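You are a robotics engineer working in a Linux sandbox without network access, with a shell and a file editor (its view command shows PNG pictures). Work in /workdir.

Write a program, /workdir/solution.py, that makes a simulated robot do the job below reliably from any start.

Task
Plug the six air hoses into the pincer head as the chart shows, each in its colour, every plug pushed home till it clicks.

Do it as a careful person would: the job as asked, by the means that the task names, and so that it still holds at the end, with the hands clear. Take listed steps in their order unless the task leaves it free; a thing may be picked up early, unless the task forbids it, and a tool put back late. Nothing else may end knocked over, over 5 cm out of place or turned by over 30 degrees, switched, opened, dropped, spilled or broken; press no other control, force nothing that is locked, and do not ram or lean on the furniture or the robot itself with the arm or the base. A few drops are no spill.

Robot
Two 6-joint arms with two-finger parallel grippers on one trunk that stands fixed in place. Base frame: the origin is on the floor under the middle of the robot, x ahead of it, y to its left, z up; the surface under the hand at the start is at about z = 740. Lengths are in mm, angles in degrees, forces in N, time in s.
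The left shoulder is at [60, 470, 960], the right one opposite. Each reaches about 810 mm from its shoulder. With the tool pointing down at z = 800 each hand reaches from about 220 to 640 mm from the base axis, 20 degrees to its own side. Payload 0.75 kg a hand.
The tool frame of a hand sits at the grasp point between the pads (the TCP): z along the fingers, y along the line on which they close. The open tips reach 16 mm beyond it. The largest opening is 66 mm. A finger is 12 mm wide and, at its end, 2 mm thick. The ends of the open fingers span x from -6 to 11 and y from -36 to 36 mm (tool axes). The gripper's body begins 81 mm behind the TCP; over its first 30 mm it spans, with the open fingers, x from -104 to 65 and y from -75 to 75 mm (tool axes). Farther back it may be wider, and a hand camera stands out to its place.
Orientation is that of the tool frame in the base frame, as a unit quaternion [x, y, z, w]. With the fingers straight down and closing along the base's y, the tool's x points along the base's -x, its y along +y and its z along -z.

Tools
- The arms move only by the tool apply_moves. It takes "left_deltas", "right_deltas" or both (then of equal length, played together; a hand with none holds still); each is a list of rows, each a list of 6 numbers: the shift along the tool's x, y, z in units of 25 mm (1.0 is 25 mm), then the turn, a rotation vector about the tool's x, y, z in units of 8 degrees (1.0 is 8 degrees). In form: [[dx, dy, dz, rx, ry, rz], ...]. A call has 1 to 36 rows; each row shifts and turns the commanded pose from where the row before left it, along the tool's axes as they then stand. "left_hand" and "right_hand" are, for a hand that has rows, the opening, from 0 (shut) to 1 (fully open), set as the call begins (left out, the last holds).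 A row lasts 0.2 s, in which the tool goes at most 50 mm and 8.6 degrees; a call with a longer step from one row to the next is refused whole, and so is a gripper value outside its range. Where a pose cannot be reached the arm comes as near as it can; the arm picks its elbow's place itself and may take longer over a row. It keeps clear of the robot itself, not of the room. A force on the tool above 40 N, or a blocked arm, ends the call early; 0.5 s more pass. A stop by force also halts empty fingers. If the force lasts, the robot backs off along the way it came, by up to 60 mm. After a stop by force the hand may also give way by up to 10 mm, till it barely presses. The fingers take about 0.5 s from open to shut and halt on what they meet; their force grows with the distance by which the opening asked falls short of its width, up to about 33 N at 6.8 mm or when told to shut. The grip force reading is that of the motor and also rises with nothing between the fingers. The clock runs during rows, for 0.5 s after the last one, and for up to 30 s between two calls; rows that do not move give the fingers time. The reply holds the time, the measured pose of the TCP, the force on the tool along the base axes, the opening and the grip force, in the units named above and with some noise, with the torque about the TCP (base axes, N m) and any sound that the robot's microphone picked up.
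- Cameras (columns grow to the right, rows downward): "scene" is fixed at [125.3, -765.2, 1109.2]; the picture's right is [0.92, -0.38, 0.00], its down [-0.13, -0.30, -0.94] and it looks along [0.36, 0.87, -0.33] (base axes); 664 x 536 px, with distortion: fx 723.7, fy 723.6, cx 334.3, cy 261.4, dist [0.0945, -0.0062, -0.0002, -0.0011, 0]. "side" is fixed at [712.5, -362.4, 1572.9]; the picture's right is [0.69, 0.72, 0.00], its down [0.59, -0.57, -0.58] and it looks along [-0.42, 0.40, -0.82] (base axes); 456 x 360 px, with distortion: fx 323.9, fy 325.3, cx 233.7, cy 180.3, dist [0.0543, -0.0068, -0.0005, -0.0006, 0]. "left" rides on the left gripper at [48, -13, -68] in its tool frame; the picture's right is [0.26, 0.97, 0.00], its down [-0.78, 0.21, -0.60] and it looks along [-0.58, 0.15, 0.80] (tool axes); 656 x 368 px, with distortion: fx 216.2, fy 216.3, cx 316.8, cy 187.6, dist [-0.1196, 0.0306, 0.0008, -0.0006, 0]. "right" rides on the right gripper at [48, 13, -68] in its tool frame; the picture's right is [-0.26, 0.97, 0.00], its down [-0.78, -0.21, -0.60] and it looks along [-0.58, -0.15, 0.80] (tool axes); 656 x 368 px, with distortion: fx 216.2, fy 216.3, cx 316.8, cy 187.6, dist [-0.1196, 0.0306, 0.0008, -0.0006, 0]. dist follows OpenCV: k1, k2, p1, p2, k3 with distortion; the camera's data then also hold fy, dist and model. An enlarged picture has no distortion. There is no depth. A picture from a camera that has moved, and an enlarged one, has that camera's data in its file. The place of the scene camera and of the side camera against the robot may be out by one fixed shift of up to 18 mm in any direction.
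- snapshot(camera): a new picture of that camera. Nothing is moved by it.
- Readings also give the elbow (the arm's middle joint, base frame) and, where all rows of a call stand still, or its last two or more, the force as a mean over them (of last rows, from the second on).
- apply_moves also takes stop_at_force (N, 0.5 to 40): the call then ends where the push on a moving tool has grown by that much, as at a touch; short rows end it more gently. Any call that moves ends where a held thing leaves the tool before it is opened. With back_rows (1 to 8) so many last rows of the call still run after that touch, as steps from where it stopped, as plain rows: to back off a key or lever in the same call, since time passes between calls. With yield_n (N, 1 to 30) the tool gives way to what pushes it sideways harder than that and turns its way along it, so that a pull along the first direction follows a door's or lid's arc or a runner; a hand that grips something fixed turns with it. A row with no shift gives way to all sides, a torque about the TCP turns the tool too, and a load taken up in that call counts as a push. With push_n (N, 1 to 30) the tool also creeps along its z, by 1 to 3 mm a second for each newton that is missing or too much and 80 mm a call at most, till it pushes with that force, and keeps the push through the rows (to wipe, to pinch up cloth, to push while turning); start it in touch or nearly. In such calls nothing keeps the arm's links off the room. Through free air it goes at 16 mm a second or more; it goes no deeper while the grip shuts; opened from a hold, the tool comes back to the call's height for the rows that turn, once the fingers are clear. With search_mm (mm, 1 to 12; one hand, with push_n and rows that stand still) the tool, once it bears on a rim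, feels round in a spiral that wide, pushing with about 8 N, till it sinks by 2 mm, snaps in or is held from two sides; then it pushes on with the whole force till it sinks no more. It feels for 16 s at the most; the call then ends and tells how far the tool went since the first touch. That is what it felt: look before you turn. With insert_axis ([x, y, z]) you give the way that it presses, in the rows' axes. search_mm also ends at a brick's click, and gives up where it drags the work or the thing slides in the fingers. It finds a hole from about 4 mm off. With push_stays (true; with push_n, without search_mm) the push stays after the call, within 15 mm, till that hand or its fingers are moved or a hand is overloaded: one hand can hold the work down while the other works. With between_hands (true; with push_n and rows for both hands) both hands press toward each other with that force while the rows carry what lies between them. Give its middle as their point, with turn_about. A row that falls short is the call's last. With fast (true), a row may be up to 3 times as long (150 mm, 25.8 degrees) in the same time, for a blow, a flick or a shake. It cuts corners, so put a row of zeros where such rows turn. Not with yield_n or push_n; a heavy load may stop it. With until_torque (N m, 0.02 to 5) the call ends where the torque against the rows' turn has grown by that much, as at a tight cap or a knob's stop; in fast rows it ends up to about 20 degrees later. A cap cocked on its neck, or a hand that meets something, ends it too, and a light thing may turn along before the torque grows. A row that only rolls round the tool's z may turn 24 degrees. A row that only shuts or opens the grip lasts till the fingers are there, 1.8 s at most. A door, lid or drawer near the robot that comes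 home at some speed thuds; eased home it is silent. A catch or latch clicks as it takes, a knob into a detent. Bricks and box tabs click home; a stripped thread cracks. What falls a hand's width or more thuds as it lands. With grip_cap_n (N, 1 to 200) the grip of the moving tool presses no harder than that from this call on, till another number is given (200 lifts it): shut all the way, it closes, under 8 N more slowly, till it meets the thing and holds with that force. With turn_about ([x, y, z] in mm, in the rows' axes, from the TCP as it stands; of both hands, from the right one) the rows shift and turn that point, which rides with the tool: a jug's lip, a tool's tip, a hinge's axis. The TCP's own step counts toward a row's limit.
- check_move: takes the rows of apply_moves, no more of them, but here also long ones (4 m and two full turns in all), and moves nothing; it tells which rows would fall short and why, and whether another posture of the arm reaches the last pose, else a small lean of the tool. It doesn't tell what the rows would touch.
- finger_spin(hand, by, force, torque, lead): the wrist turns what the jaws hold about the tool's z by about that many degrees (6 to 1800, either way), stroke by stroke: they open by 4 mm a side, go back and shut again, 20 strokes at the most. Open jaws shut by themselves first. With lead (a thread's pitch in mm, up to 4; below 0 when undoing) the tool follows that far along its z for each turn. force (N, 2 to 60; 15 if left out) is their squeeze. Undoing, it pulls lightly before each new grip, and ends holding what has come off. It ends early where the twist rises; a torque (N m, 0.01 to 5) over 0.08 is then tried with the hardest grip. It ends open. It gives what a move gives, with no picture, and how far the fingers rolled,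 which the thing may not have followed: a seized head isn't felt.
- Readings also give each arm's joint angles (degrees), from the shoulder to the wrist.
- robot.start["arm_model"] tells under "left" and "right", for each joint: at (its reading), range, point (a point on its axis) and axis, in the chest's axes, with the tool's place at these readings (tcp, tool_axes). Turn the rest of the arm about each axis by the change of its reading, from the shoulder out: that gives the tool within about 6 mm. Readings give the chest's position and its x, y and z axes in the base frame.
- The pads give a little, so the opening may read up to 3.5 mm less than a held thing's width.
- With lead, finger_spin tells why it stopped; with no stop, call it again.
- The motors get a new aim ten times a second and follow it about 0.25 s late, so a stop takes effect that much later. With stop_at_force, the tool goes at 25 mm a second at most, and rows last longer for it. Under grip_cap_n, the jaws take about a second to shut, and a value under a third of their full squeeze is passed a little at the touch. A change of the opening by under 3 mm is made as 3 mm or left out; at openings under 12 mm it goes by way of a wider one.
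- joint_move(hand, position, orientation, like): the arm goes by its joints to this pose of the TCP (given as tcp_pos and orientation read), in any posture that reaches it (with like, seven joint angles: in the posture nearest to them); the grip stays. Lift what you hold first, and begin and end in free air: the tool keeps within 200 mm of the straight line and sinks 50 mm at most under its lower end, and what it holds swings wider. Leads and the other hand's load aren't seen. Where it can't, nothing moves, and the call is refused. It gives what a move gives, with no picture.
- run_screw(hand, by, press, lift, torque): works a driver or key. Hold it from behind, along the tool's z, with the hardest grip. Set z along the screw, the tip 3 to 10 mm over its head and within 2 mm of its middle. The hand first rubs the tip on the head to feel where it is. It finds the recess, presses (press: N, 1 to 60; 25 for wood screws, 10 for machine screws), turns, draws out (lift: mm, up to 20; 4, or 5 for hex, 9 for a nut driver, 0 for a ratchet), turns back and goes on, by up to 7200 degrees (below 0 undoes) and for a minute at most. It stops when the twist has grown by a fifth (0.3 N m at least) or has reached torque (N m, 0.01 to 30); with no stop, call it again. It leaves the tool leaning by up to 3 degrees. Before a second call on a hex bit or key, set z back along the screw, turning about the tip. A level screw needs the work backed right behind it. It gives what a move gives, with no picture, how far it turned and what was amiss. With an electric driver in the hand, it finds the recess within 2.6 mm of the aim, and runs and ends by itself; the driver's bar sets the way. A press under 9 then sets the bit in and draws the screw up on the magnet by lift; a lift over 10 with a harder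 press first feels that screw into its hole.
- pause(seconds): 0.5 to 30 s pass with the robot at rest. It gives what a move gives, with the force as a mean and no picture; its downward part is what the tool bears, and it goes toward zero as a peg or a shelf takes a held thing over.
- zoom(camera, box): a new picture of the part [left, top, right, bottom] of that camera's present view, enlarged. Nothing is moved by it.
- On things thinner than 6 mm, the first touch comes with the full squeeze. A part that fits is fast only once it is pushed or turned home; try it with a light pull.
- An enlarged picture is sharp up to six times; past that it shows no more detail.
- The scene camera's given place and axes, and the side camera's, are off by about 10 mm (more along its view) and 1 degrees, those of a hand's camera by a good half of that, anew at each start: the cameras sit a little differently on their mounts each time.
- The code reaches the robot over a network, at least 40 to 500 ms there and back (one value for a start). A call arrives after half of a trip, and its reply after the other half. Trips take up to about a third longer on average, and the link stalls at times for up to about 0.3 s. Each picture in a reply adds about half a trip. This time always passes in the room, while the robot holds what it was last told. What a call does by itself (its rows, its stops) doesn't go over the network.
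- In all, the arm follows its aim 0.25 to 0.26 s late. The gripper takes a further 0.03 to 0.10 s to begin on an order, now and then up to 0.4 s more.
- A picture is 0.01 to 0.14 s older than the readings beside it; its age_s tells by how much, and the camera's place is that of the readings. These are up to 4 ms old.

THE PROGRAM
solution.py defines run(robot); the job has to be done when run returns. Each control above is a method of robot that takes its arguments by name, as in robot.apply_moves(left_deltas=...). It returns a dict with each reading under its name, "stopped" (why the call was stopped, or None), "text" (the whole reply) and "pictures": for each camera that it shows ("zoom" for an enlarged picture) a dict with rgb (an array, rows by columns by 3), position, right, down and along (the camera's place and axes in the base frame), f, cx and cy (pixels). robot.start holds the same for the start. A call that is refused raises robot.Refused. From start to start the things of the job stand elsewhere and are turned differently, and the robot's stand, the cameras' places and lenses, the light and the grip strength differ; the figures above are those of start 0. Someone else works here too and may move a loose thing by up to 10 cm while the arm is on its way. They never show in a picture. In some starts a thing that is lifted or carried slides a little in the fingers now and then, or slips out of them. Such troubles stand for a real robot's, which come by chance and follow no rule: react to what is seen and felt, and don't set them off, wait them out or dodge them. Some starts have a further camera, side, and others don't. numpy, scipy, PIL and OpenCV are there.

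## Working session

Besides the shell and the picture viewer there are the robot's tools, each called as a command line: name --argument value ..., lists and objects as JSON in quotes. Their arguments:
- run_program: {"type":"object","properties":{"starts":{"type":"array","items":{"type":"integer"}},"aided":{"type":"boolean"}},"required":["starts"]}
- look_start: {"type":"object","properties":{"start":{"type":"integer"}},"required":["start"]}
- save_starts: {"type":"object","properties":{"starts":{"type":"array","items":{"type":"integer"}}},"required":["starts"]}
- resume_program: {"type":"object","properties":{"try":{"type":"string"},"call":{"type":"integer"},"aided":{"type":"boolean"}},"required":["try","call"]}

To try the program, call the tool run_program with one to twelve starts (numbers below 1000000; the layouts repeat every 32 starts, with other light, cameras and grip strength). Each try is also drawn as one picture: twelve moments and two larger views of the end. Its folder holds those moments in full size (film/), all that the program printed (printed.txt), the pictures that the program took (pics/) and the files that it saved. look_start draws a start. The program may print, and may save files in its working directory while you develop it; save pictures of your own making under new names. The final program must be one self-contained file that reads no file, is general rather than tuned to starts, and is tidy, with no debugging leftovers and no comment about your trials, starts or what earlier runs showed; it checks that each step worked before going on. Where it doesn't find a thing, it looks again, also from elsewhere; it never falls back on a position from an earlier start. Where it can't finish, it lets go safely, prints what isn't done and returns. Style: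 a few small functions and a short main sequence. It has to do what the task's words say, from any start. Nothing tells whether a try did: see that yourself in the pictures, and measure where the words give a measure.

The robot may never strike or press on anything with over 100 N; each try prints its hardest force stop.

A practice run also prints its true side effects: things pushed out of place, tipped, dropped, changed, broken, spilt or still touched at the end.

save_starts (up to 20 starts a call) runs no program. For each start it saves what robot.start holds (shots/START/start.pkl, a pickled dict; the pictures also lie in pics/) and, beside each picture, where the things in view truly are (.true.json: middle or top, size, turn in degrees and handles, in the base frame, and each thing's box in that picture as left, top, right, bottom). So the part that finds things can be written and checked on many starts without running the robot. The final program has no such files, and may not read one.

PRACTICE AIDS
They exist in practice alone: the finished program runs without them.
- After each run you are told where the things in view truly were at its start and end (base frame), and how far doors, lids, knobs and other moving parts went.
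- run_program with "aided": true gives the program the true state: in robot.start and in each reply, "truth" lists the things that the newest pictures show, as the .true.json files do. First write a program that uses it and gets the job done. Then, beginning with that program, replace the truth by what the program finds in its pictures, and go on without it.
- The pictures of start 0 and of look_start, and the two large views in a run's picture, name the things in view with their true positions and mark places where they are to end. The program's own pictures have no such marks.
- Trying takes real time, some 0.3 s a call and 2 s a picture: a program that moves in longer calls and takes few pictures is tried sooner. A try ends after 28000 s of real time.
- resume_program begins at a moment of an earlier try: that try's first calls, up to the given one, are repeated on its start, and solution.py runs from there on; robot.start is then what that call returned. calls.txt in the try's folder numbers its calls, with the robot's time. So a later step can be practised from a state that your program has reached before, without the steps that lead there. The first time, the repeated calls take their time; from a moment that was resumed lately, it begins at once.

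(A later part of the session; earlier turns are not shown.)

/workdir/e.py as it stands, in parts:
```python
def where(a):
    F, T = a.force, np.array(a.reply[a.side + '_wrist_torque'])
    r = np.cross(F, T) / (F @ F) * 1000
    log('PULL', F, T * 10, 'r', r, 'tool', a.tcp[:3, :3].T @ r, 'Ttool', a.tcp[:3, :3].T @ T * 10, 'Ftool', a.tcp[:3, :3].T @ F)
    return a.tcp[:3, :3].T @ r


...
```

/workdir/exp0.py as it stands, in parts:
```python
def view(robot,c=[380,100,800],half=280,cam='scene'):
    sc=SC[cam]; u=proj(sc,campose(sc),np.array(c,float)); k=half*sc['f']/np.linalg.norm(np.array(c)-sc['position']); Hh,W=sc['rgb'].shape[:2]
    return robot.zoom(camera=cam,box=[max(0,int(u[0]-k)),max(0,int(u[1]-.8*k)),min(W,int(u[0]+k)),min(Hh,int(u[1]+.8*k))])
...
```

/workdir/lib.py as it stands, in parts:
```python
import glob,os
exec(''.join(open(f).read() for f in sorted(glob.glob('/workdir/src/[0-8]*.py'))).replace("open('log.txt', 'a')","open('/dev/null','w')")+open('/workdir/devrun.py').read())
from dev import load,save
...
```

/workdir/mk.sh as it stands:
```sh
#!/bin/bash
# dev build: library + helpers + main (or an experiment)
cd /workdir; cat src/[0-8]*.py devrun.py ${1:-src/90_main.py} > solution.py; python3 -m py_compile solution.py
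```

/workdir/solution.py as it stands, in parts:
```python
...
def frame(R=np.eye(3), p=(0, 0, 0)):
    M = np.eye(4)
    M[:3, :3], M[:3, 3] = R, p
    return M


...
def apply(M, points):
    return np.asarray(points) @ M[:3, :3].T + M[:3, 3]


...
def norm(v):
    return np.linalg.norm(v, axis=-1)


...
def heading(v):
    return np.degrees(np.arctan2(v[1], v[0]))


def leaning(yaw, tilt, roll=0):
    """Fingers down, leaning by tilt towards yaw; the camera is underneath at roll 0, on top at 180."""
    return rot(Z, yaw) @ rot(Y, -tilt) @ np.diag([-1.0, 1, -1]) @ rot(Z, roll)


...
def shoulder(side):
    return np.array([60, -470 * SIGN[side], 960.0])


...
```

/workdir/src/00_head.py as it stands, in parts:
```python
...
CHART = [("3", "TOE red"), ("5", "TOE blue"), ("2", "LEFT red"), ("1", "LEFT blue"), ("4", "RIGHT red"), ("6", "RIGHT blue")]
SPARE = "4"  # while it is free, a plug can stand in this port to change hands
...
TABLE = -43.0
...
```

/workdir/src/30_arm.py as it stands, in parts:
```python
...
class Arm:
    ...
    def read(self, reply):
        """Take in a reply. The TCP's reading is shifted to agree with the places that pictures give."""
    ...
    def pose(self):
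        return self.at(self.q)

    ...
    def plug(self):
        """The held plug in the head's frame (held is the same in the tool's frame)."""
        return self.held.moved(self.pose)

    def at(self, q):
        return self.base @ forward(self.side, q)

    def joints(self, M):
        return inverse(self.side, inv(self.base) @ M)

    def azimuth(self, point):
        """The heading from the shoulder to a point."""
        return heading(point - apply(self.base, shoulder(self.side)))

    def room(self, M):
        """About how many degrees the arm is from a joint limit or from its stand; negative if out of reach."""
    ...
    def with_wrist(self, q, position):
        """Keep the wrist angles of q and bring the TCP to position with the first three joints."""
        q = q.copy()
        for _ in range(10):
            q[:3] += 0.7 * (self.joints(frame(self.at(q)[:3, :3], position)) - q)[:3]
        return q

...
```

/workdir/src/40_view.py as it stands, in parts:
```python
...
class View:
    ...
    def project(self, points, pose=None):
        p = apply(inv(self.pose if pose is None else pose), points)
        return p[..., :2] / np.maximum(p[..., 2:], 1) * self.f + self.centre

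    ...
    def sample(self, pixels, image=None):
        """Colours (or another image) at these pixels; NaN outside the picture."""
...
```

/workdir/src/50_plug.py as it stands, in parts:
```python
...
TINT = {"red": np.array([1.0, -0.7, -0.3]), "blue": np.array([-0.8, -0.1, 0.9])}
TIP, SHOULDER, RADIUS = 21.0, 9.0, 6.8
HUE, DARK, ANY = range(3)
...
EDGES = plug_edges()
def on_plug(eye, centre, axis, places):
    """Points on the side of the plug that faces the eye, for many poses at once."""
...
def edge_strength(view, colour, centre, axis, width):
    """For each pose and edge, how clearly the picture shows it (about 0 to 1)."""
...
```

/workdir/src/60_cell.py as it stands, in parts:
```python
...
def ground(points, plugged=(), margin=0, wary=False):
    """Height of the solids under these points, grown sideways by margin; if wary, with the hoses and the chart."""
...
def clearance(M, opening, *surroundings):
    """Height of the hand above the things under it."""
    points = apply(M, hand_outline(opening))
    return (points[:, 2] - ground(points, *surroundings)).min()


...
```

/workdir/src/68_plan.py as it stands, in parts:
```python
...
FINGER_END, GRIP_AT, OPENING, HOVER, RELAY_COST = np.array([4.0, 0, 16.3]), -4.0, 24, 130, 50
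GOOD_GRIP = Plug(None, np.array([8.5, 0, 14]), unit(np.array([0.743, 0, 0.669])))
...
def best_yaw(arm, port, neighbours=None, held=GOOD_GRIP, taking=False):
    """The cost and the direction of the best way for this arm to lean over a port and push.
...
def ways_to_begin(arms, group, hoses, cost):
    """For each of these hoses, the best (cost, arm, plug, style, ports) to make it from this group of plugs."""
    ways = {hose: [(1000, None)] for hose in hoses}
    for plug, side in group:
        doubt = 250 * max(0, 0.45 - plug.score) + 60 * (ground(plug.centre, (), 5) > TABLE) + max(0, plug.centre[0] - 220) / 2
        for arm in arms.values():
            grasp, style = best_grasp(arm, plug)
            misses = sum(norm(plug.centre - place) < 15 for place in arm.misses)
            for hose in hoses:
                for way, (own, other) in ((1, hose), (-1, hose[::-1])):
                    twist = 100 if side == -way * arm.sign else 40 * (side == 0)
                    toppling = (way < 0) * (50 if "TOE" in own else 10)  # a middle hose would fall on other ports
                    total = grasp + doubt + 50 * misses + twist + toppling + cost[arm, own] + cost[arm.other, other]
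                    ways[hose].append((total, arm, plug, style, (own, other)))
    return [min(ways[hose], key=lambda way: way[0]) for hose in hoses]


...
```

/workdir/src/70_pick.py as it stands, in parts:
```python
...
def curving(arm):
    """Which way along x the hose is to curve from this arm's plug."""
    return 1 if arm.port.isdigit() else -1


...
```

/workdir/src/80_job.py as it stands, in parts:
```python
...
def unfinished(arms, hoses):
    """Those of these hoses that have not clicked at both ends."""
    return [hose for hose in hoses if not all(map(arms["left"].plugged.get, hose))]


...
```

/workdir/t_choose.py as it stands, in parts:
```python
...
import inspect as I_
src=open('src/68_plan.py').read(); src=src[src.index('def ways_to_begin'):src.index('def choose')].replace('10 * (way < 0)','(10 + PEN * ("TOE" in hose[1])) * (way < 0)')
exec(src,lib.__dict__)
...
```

```bash
cd /workdir; cat src/80_job.py src/90_main.py; cat devrun.py; cat fin.py; cat last.py
```

```text
# ---------------------------------------------------------------- the job

def must_change_hands(arm, port, neighbours=None):
    return best_yaw(arm, port, neighbours, arm.held or GOOD_GRIP)[0] > best_yaw(arm.other, port, neighbours)[0] + RELAY_COST


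def take_both_ends(arms, hoses):
    """One step towards having a plug of the hose well held in each hand. Tells whether that is so already."""
    holders = [arm for arm in arms.values() if arm.held]
    if not holders:
        pick_hose(arms, hoses)
    elif len(holders) == 1:
        if holders[0].pose[2, 3] < 150:
            park(holders[0].other)
        hang(holders[0])
        catch(holders[0].other)
    elif max(map(twist, holders)) > 12:
        arm = max(holders, key=twist)
        hand_over(arm)
        catch(arm)
    else:
        return True


def next_step(arms, hoses):
    """Bring the first of these hoses one step on, from what the hands hold and what is in the ports."""
    (number, ring), colour, plugged = hoses[0], colour_of(hoses[0]), arms["left"].plugged
    holders = {arm.port: arm for arm in arms.values() if arm.held}
    filled = [port for port in (SPARE, number, ring) if port in plugged and (port in hoses[0] or dict(CHART)[SPARE] not in plugged)]
    if number in plugged and ring in plugged:
        port = ring if plugged[number] else number
        push_home(fetch(arms, port), port, colour)
    elif not filled:
        if take_both_ends(arms, hoses):
            start_plug(holders[ring], ring)
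    elif holders:
        (arm,), port = holders.values(), number if ring in plugged else ring
        start_plug(arm, SPARE if port == number and SPARE not in plugged and must_change_hands(arm, port) else port)
    else:
        cost = efforts(arms, hoses[:1])
        arm = min(arms.values(), key=lambda arm: cost[arm, number] + cost[arm.other, ring])
        arm.port, arm.other.port = number, ring
        take_out(fetch(arms, number if ring in plugged and filled[0] == SPARE else filled[0]), filled[0], colour)


def fetch(arms, port):
    """The arm that is handier at this port; the other one is taken out of its way."""
    arm = min(arms.values(), key=lambda arm: best_yaw(arm, port)[0])
    park(arm.other)
    return arm


def back_off(arms):
    """After trouble: raise the hands that are low, keeping the plugs that are not in a port."""
    stopped = arms["left"].reply["stopped"] or ""
    for arm in arms.values():
        x, y, z = arm.pose[:3, 3]
        with contextlib.suppress(Trouble):
            if z < 70 and arm.held and arm.pushing not in arm.plugged:
                arm.straight(shifted(arm.pose, 50 * Z), step=15)
            elif z < 70:
                let_go(arm)
            elif arm.side + " hand" in stopped and z < 190 and x < 170 and abs(y) < 200:
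                get_free(arm)


def unfinished(arms, hoses):
    """Those of these hoses that have not clicked at both ends."""
    return [hose for hose in hoses if not all(map(arms["left"].plugged.get, hose))]


def connect(arms, hoses):
    """Plug the first of these hoses in."""
    for _ in range(25):
        if not unfinished(arms, hoses[:1]):
            return
        next_step(arms, hoses)
    raise Trouble(f"hose {hoses[0][0]} is getting nowhere")


def inspect(arms):
    """Look down on the head from both sides, and strike out every plugged port that shows an open hole."""
    park(*arms.values())
    for arm in arms.values():
        travel({arm: shifted(overlook(arm, 60, 60), 90 * Z)}, still=3)
        view = arm.zoom([110, 0, 530, 236])
        keep(view, 'inspect', dict(arm.plugged)); log('inspect', *('%s%.1f' % ('*' * (p in arm.plugged), hole_contrast(view, p)) for p in PORTS))  #D
        for port in [port for port in arm.plugged if hole_contrast(view, port) > 1.9]:
            print(f"The plug has come out of port {port}.")
            del arm.plugged[port]
        park(arm)
    peek(arms['left'], [50, 0, 30], 170)  #D


def work_order(arms):
    """The chart's hoses; the spare port's own hose comes last if the one after it has to change hands."""
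    return CHART[:4] + CHART[:3:-1] if must_change_hands(arms["left"], "6", PORTS.keys() - {"4"}) else CHART


def persist(arms, step, *arguments):
    """Do a step. After trouble, back off and take it up again from where things stand."""
    for _ in range(8):
        try:
            return step(arms, *arguments)
        except Trouble as trouble:
            print(f"Trouble: {str(trouble).split(';')[0]}.")
            log('TROUBLE', trouble, arms['left'].reply['time_s'])  #D
            peek(arms['left'], [50, 0, 100], 450, 'scene')  #D
            back_off(arms)
    raise Trouble("there was too much trouble")


def clear_away(arms):
    """Put down what the hands hold and take them out of the way."""
    if all(arm.held for arm in arms.values()):
        hand_over(min(arms.values(), key=lambda arm: arm.pose[2, 3]))
    for arm in arms.values():
        if arm.held:
            put_down(arm)
    park(*arms.values())


def run(robot):
    arms = both_arms(robot)
    FIXED.update({k: {n: v[n] for n in ('rgb', 'f', 'cx', 'cy', 'position', 'right', 'down', 'along')} for k, v in robot.start['pictures'].items() if k in ('side', 'scene')})  #D
    with contextlib.suppress(Trouble):
        persist(arms, set_up)
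        dump(arms)  #D
        order = work_order(arms)
        for _ in range(len(order) + 2):
            if unfinished(arms, order):
                log('HOSE', unfinished(arms, order)[0], arms['left'].reply['time_s'])  #D
                persist(arms, connect, unfinished(arms, order))
                persist(arms, inspect)
    with contextlib.suppress(Trouble):
        persist(arms, clear_away)
    for number, ring in unfinished(arms, CHART):
        print(f"Not done: the hose from port {number} to {ring}.")


FIXED = {}


def dump(arms, name='st.pkl', extra=None):
    pickle.dump(({s: (a.base, a.offsets, a.mount, a.nominal_mount, {k: a.lens[k] for k in ('rgb', 'f', 'cx', 'cy', 'position', 'right', 'down', 'along')}, a.gaps) for s, a in arms.items()}, FIXED, extra), open(name, 'wb'))


def restore(robot, name):
    st, fixed, extra = pickle.load(open(name, 'rb')); FIXED.update(fixed)
    robot.start['pictures'] = {s: v[4] for s, v in st.items()}
    arms = both_arms(robot)
    for s, a in arms.items(): a.base, a.offsets, a.mount, a.nominal_mount, _, a.gaps = st[s]; a.read(robot.start)
    return arms if extra is None else (arms, extra)


def fresh(robot):
    FIXED.update({k: {n: v[n] for n in ('rgb', 'f', 'cx', 'cy', 'position', 'right', 'down', 'along')} for k, v in robot.start['pictures'].items() if k in ('side', 'scene')})
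    return both_arms(robot)


def peek(arm, c, half=200, cam=None):
    cam = cam or ('side' if 'side' in FIXED else 'scene'); c = apply(inv(arm.base), np.array(c, float))
    sc = FIXED[cam]; u = View(sc, None, camera_pose(sc)).project(c); k = half * sc['f'] / norm(c - sc['position']); h, w = sc['rgb'].shape[:2]
    return arm.robot.zoom(camera=cam, box=[max(0, int(u[0] - k)), max(0, int(u[1] - .8 * k)), min(w, int(u[0] + k)), min(h, int(u[1] + .8 * k))])


def plain(x):
    if isinstance(x, Plug): return dict(colour=x.colour, centre=x.centre, axis=x.axis, score=x.score)
    return [plain(y) for y in x] if isinstance(x, (list, tuple)) else x


def unplain(x):
    if isinstance(x, dict) and "axis" in x: return Plug(**x)
    return [unplain(y) for y in x] if isinstance(x, (list, tuple)) else x


def keep(view, tag, *extra):
    with open('views.pks', 'ab') as f: pickle.dump((tag, cv2.imencode('.jpg', view.rgb[:, :, ::-1], [1, 97, cv2.IMWRITE_JPEG_SAMPLING_FACTOR, cv2.IMWRITE_JPEG_SAMPLING_FACTOR_444])[1], view.f, view.centre, view.pose, plain(extra)), f)
    return view


def views(path):
    out = []
    if path.endswith('pkl'):
        return [(tag, View(dict(rgb=cv2.imdecode(png, 1), f=f, cx=c[0], cy=c[1]), None, pose), extra) for tag, png, f, c, pose, extra in pickle.load(open(path, 'rb'))]
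    with open(sorted(glob.glob('/workdir/runs/' + path + '*/views.pks'), key=len)[0], 'rb') as file:
        while file.peek(1):
            tag, png, f, c, pose, extra = pickle.load(file)
            out.append((tag, View(dict(rgb=cv2.imdecode(png, 1)[:, :, ::-1].copy(), f=f, cx=c[0], cy=c[1]), None, pose), unplain(extra)))
    return out


def draw(view, c, d=None, im=None, col=(0, 255, 0)):
    if d is None: c, d = c.centre, c.axis
    im = view.rgb.copy() if im is None else im
    for u in view.project(on_plug(view.eye, c, d, plug_edges())): cv2.circle(im, tuple((u * 16).astype(int)), 14, col, -1, 16, 4)
    return im
# fin.py run : the last inspection view of each try, sounds, hole contrasts
import sys,re
from lib import *
from mont import mont
ims=[];names=[]
for d in sorted(glob.glob('runs/'+sys.argv[1]+'_*')):
    L=open(d+'/log.txt').read(); ins=re.findall(r'^inspect.*',L,re.M)
    print(d[5:],'snap',len({m for m in re.findall(r' (\d+\.\d) p .*heard: snap',L)}),'pop',L.count('heard: pop'),'thud',L.count('heard: thud'),'max plugged',max(map(float,re.findall(r'\*([\d.]+)',' '.join(ins))),default=0),'SNAG',L.count('SNAG'),'PECK',L.count('PECK'),'MISS',L.count('MISSED'),'stands',max(map(float,re.findall(r'^stands.* ([-\d.]+)$',L,re.M))))
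    v=[x for x in views(d[5:]) if x[0]=='inspect'][-1][1]; c=v.project(np.array([66,0,15.])).astype(int)
    ims.append(cv2.resize(cv2.getRectSubPix(v.rgb,(240,240),(float(c[0]),float(c[1]))),None,fx=1.65,fy=1.65,interpolation=cv2.INTER_CUBIC)[:,:,::-1].copy()); names.append(d[14:])
mont(ims,4,'v/a.png',1,names)
# last.py run n cols : the last n zoom pictures of a run
import glob,cv2,sys
from mont import mont
f=sorted(glob.glob('runs/'+sys.argv[1]+'/pics/*zoom.png'),key=lambda x:int(x.split('/')[-1].split('_')[0]))[-int(sys.argv[2]):]
cols=int(sys.argv[3]); W=1600//cols
ims=[cv2.imread(x) for x in f]; ims=[cv2.resize(i,(W,int(W*i.shape[0]/i.shape[1])),interpolation=cv2.INTER_AREA) for i in ims]
mont(ims,cols,'v/a.png',1,[x.split('/')[-1][:4] for x in f])
```

```bash
cd /workdir; cp -r src old/src_061
python3 - <<'E'
import re
p='src/00_head.py'; s=open(p).read()
if not s.startswith('"""'):
    s='''"""Plug the six air hoses into the pincer head.

The hand cameras find the head by its ports, and both arms are calibrated against it. For each hose, one hand
picks up a plug and lets the hose hang, the other takes the free plug, and each starts its plug in its port.
Then the plugs are pushed home from behind till they click, and the head is looked over.
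"""
'''+s
open(p,'w').write(s)
p='src/50_plug.py'; s=open(p).read()
s=s.replace("TIP, SHOULDER, RADIUS = 21.0, 9.0, 6.8","TIP, RADIUS = 21.0, 6.8")
open(p,'w').write(s)
p='src/90_main.py'; s=open(p).read()
s=s.replace('''        print(f"Not done: the hose from port {number} to {ring}.")
''','''        print(f"Not done: the hose from port {number} to {ring}.")
    print(f"{len(CHART) - len(unfinished(arms, CHART))} of {len(CHART)} hoses have clicked home at both ends.")
''')
open(p,'w').write(s)
E
cat > final.sh <<'E'
#!/bin/bash
# final build
cd /workdir; cat src/[0-8]*.py src/90_main.py | grep -v '#D$' > ${1:-solution.py}; python3 -m py_compile ${1:-solution.py}
E
chmod +x final.sh; ./final.sh v/final.py; wc v/final.py; awk 'length>120{print FILENAME": "FNR": "length}' v/final.py | wc -l; awk 'length>120{print FNR": "length": "$0}' v/final.py; grep -n SHOULDER -r src
python3 - <<'E'
import ast,re
s=open('/workdir/v/final.py').read(); t=ast.parse(s)
names=set()
for n in ast.walk(t):
    if isinstance(n,(ast.FunctionDef,ast.ClassDef)): names.add(n.name)
    if isinstance(n,ast.Name) and isinstance(n.ctx,ast.Store): names.add(n.id)
    if isinstance(n,ast.Attribute) and isinstance(n.ctx,ast.Store): names.add(n.attr)
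    if isinstance(n,ast.arg): names.add(n.arg)
print([n for n in names if len(re.findall(r'\b'+n+r'\b',s))<2])
E
```

```text
 1196  7541 55461 v/final.py
18
16: 125: CHART = [("3", "TOE red"), ("5", "TOE blue"), ("2", "LEFT red"), ("1", "LEFT blue"), ("4", "RIGHT red"), ("6", "RIGHT blue")]
369: 121:             matches.add((np.clip(1 - gaps.min(1) / 8, 0, 1).sum(), tuple(np.where(gaps.min(1) < 8, gaps.argmin(1), -1))))
406: 124:         edges += [(s, RADIUS, t, out, 0, kind) for s, out, kind in ((-8, 1, HUE), (3, -1, DARK), (5, 1, DARK), (9, 1, ANY))]
431: 121:     inner, outer = (view.sample(view.project(on_plug(view.eye, centre, axis, EDGES[:, :3] + k * step))) for k in (-1, 1))
445: 122:         scores = np.mean([edge_strength(view, guess.colour, poses[:, :3], poses[:, 3:], width) for view in views], (0, 2))
471: 125:     joints, line = arm.q + np.outer(shares, arm.joints(M) - arm.q), arm.pose[:3, 3] + np.outer(shares, (M - arm.pose)[:3, 3])
472: 122:     lack = [gap - clearance(arm.at(arm.with_wrist(q, p)), arm.width, arm.plugged, 20, True) for q, p in zip(joints, line)]
480: 127:     n = 2 + int(max(max(norm((M - arm.pose)[:3, 3]) / 25, abs(arm.joints(M) - arm.q).max() / 5.5) for arm, M in goals.items()))
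592: 127:     return [plug for plug in plugs if plug.score > 0.33 and plug.centre[0] < 315 and ground(plug.centre, arm.plugged, 12) <= 0]
663: 122:     return min((v @ direction for v in others if v @ direction > 0 and norm(np.cross(v, direction)) < 30), default=np.inf)
676: 123:             crowding = sum(np.exp(-(norm((points - p)[:, :2]) + 0.4 * (points[:, 2] - 30)).min() / 15) for p in neighbours)
687: 132:         cost.update({(arm, port): min(best_yaw(arm, port, neighbours)[0], 400) for arm in arms.values() for port in (number, ring)})
689: 127:             cost.update({(arm, number): min(cost[arm, number], cost[arm.other, number] + RELAY_COST) for arm in arms.values()})
712: 126:         doubt = 250 * max(0, 0.45 - plug.score) + 60 * (ground(plug.centre, (), 5) > TABLE) + max(0, plug.centre[0] - 220) / 2
840: 134:     stages = ([frame(leaning(50 * arm.sign, tilt, 90 * arm.sign * curving(arm)), place + z * Z) for tilt, z in ((10, 230), (50, 545))]
866: 127:     for nearer, higher, swing_time in ((0, 0, 2), (0, 65, 2), (90, 30, 6), (0, 0, 20), (-70, 30, 2), (0, 120, 2), (0, -60, 2)):
1068: 124:     return best_yaw(arm, port, neighbours, arm.held or GOOD_GRIP)[0] > best_yaw(arm.other, port, neighbours)[0] + RELAY_COST
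1093: 132:     filled = [port for port in (SPARE, number, ring) if port in plugged and (port in hoses[0] or dict(CHART)[SPARE] not in plugged)]
['azimuth', 'run']
```

```bash
cd /workdir; grep -n "azimuth" -r src devrun.py lib.py | head
python3 - <<'E'
def rep(p,a,b):
    s=open('/workdir/src/'+p).read(); assert s.count(a)==1,(p,a,s.count(a)); open('/workdir/src/'+p,'w').write(s.replace(a,b))
rep('00_head.py','''CHART = [("3", "TOE red"), ("5", "TOE blue"), ("2", "LEFT red"), ("1", "LEFT blue"), ("4", "RIGHT red"), ("6", "RIGHT blue")]''',
'''CHART = [("3", "TOE red"), ("5", "TOE blue"),
         ("2", "LEFT red"), ("1", "LEFT blue"),
         ("4", "RIGHT red"), ("6", "RIGHT blue")]''')
rep('30_arm.py','''    def azimuth(self, point):
        """The heading from the shoulder to a point."""
        return heading(point - apply(self.base, shoulder(self.side)))

''','')
rep('40_view.py','''            matches.add((np.clip(1 - gaps.min(1) / 8, 0, 1).sum(), tuple(np.where(gaps.min(1) < 8, gaps.argmin(1), -1))))
''','''            index = np.where(gaps.min(1) < 8, gaps.argmin(1), -1)
            matches.add((np.clip(1 - gaps.min(1) / 8, 0, 1).sum(), tuple(index)))
''')
rep('50_plug.py','''        edges += [(s, RADIUS, t, out, 0, kind) for s, out, kind in ((-8, 1, HUE), (3, -1, DARK), (5, 1, DARK), (9, 1, ANY))]
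''','''        edges += [(s, RADIUS, t, out, 0, kind)
                  for s, out, kind in ((-8, 1, HUE), (3, -1, DARK), (5, 1, DARK), (9, 1, ANY))]
''')
rep('50_plug.py','''    inner, outer = (view.sample(view.project(on_plug(view.eye, centre, axis, EDGES[:, :3] + k * step))) for k in (-1, 1))
''','''    inner, outer = (view.sample(view.project(on_plug(view.eye, centre, axis, EDGES[:, :3] + k * step)))
                    for k in (-1, 1))
''')
rep('50_plug.py','''        scores = np.mean([edge_strength(view, guess.colour, poses[:, :3], poses[:, 3:], width) for view in views], (0, 2))
        best = np.argsort(penalty(poses[:, :3], poses[:, 3:]) - scores)[:40]
''','''        centres, axes = poses[:, :3], poses[:, 3:]
        scores = np.mean([edge_strength(view, guess.colour, centres, axes, width) for view in views], (0, 2))
        best = np.argsort(penalty(centres, axes) - scores)[:40]
''')
rep('60_cell.py','''    joints, line = arm.q + np.outer(shares, arm.joints(M) - arm.q), arm.pose[:3, 3] + np.outer(shares, (M - arm.pose)[:3, 3])
    lack = [gap - clearance(arm.at(arm.with_wrist(q, p)), arm.width, arm.plugged, 20, True) for q, p in zip(joints, line)]
''','''    joints = arm.q + np.outer(shares, arm.joints(M) - arm.q)
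    line = arm.pose[:3, 3] + np.outer(shares, (M - arm.pose)[:3, 3])
    poses = [arm.at(arm.with_wrist(q, p)) for q, p in zip(joints, line)]
    lack = [gap - clearance(pose, arm.width, arm.plugged, 20, True) for pose in poses]
''')
rep('60_cell.py','''    n = 2 + int(max(max(norm((M - arm.pose)[:3, 3]) / 25, abs(arm.joints(M) - arm.q).max() / 5.5) for arm, M in goals.items()))
''','''    n = 2 + int(max(max(norm((M - arm.pose)[:3, 3]) / 25, abs(arm.joints(M) - arm.q).max() / 5.5)
                    for arm, M in goals.items()))
''')
rep('65_find.py','''    return [plug for plug in plugs if plug.score > 0.33 and plug.centre[0] < 315 and ground(plug.centre, arm.plugged, 12) <= 0]
''','''    return [plug for plug in plugs
            if plug.score > 0.33 and plug.centre[0] < 315 and ground(plug.centre, arm.plugged, 12) <= 0]
''')
rep('68_plan.py','''    return min((v @ direction for v in others if v @ direction > 0 and norm(np.cross(v, direction)) < 30), default=np.inf)
''','''    in_line = (v @ direction for v in others if norm(np.cross(v, direction)) < 30)
    return min((distance for distance in in_line if distance > 0), default=np.inf)
''')
rep('68_plan.py','''            crowding = sum(np.exp(-(norm((points - p)[:, :2]) + 0.4 * (points[:, 2] - 30)).min() / 15) for p in neighbours)
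''','''            crowding = sum(np.exp(-(norm((points - p)[:, :2]) + 0.4 * (points[:, 2] - 30)).min() / 15)
                           for p in neighbours)
''')
rep('68_plan.py','''        cost.update({(arm, port): min(best_yaw(arm, port, neighbours)[0], 400) for arm in arms.values() for port in (number, ring)})
        if SPARE not in neighbours:
            cost.update({(arm, number): min(cost[arm, number], cost[arm.other, number] + RELAY_COST) for arm in arms.values()})
''','''        cost.update({(arm, port): min(best_yaw(arm, port, neighbours)[0], 400)
                     for arm in arms.values() for port in (number, ring)})
        if SPARE not in neighbours:
            cost.update({(arm, number): min(cost[arm, number], cost[arm.other, number] + RELAY_COST)
                         for arm in arms.values()})
''')
rep('68_plan.py','''        doubt = 250 * max(0, 0.45 - plug.score) + 60 * (ground(plug.centre, (), 5) > TABLE) + max(0, plug.centre[0] - 220) / 2
''','''        doubt = 250 * max(0, 0.45 - plug.score)
        bad_place = 60 * (ground(plug.centre, (), 5) > TABLE) + max(0, plug.centre[0] - 220) / 2
''')
rep('68_plan.py','''                    total = grasp + doubt + 50 * misses + twist + toppling + cost[arm, own] + cost[arm.other, other]
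                    ways[hose].append((total, arm, plug, style, (own, other)))
''','''                    picking = grasp + doubt + bad_place + 50 * misses
                    plugging = twisting + toppling + cost[arm, own] + cost[arm.other, other]
                    ways[hose].append((picking + plugging, arm, plug, style, (own, other)))
''')
rep('68_plan.py','''                    twist = 100 if side''','''                    twisting = 100 if side''')
rep('70_pick.py','''    stages = ([frame(leaning(50 * arm.sign, tilt, 90 * arm.sign * curving(arm)), place + z * Z) for tilt, z in ((10, 230), (50, 545))]
              for place in places)
''','''    stages = ([frame(leaning(50 * arm.sign, tilt, 90 * arm.sign * curving(arm)), place + z * Z)
               for tilt, z in ((10, 230), (50, 545))] for place in places)
''')
rep('70_pick.py','''    for nearer, higher, swing_time in ((0, 0, 2), (0, 65, 2), (90, 30, 6), (0, 0, 20), (-70, 30, 2), (0, 120, 2), (0, -60, 2)):
''','''    for nearer, higher, swing_time in ((0, 0, 2), (0, 65, 2), (90, 30, 6), (0, 0, 20),
                                       (-70, 30, 2), (0, 120, 2), (0, -60, 2)):
''')
rep('80_job.py','''    return best_yaw(arm, port, neighbours, arm.held or GOOD_GRIP)[0] > best_yaw(arm.other, port, neighbours)[0] + RELAY_COST
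''','''    own = best_yaw(arm, port, neighbours, arm.held or GOOD_GRIP)[0]
    return own > best_yaw(arm.other, port, neighbours)[0] + RELAY_COST
''')
rep('80_job.py','''    filled = [port for port in (SPARE, number, ring) if port in plugged and (port in hoses[0] or dict(CHART)[SPARE] not in plugged)]
''','''    filled = [port for port in (SPARE, number, ring)
              if port in plugged and (port in hoses[0] or dict(CHART)[SPARE] not in plugged)]
''')
E
./final.sh v/final.py; awk 'length>120{print FNR": "length": "$0}' v/final.py; ./mk.sh; wc solution.py
```

```text
src/30_arm.py:55:    def azimuth(self, point):
 1308  8226 61561 solution.py
```

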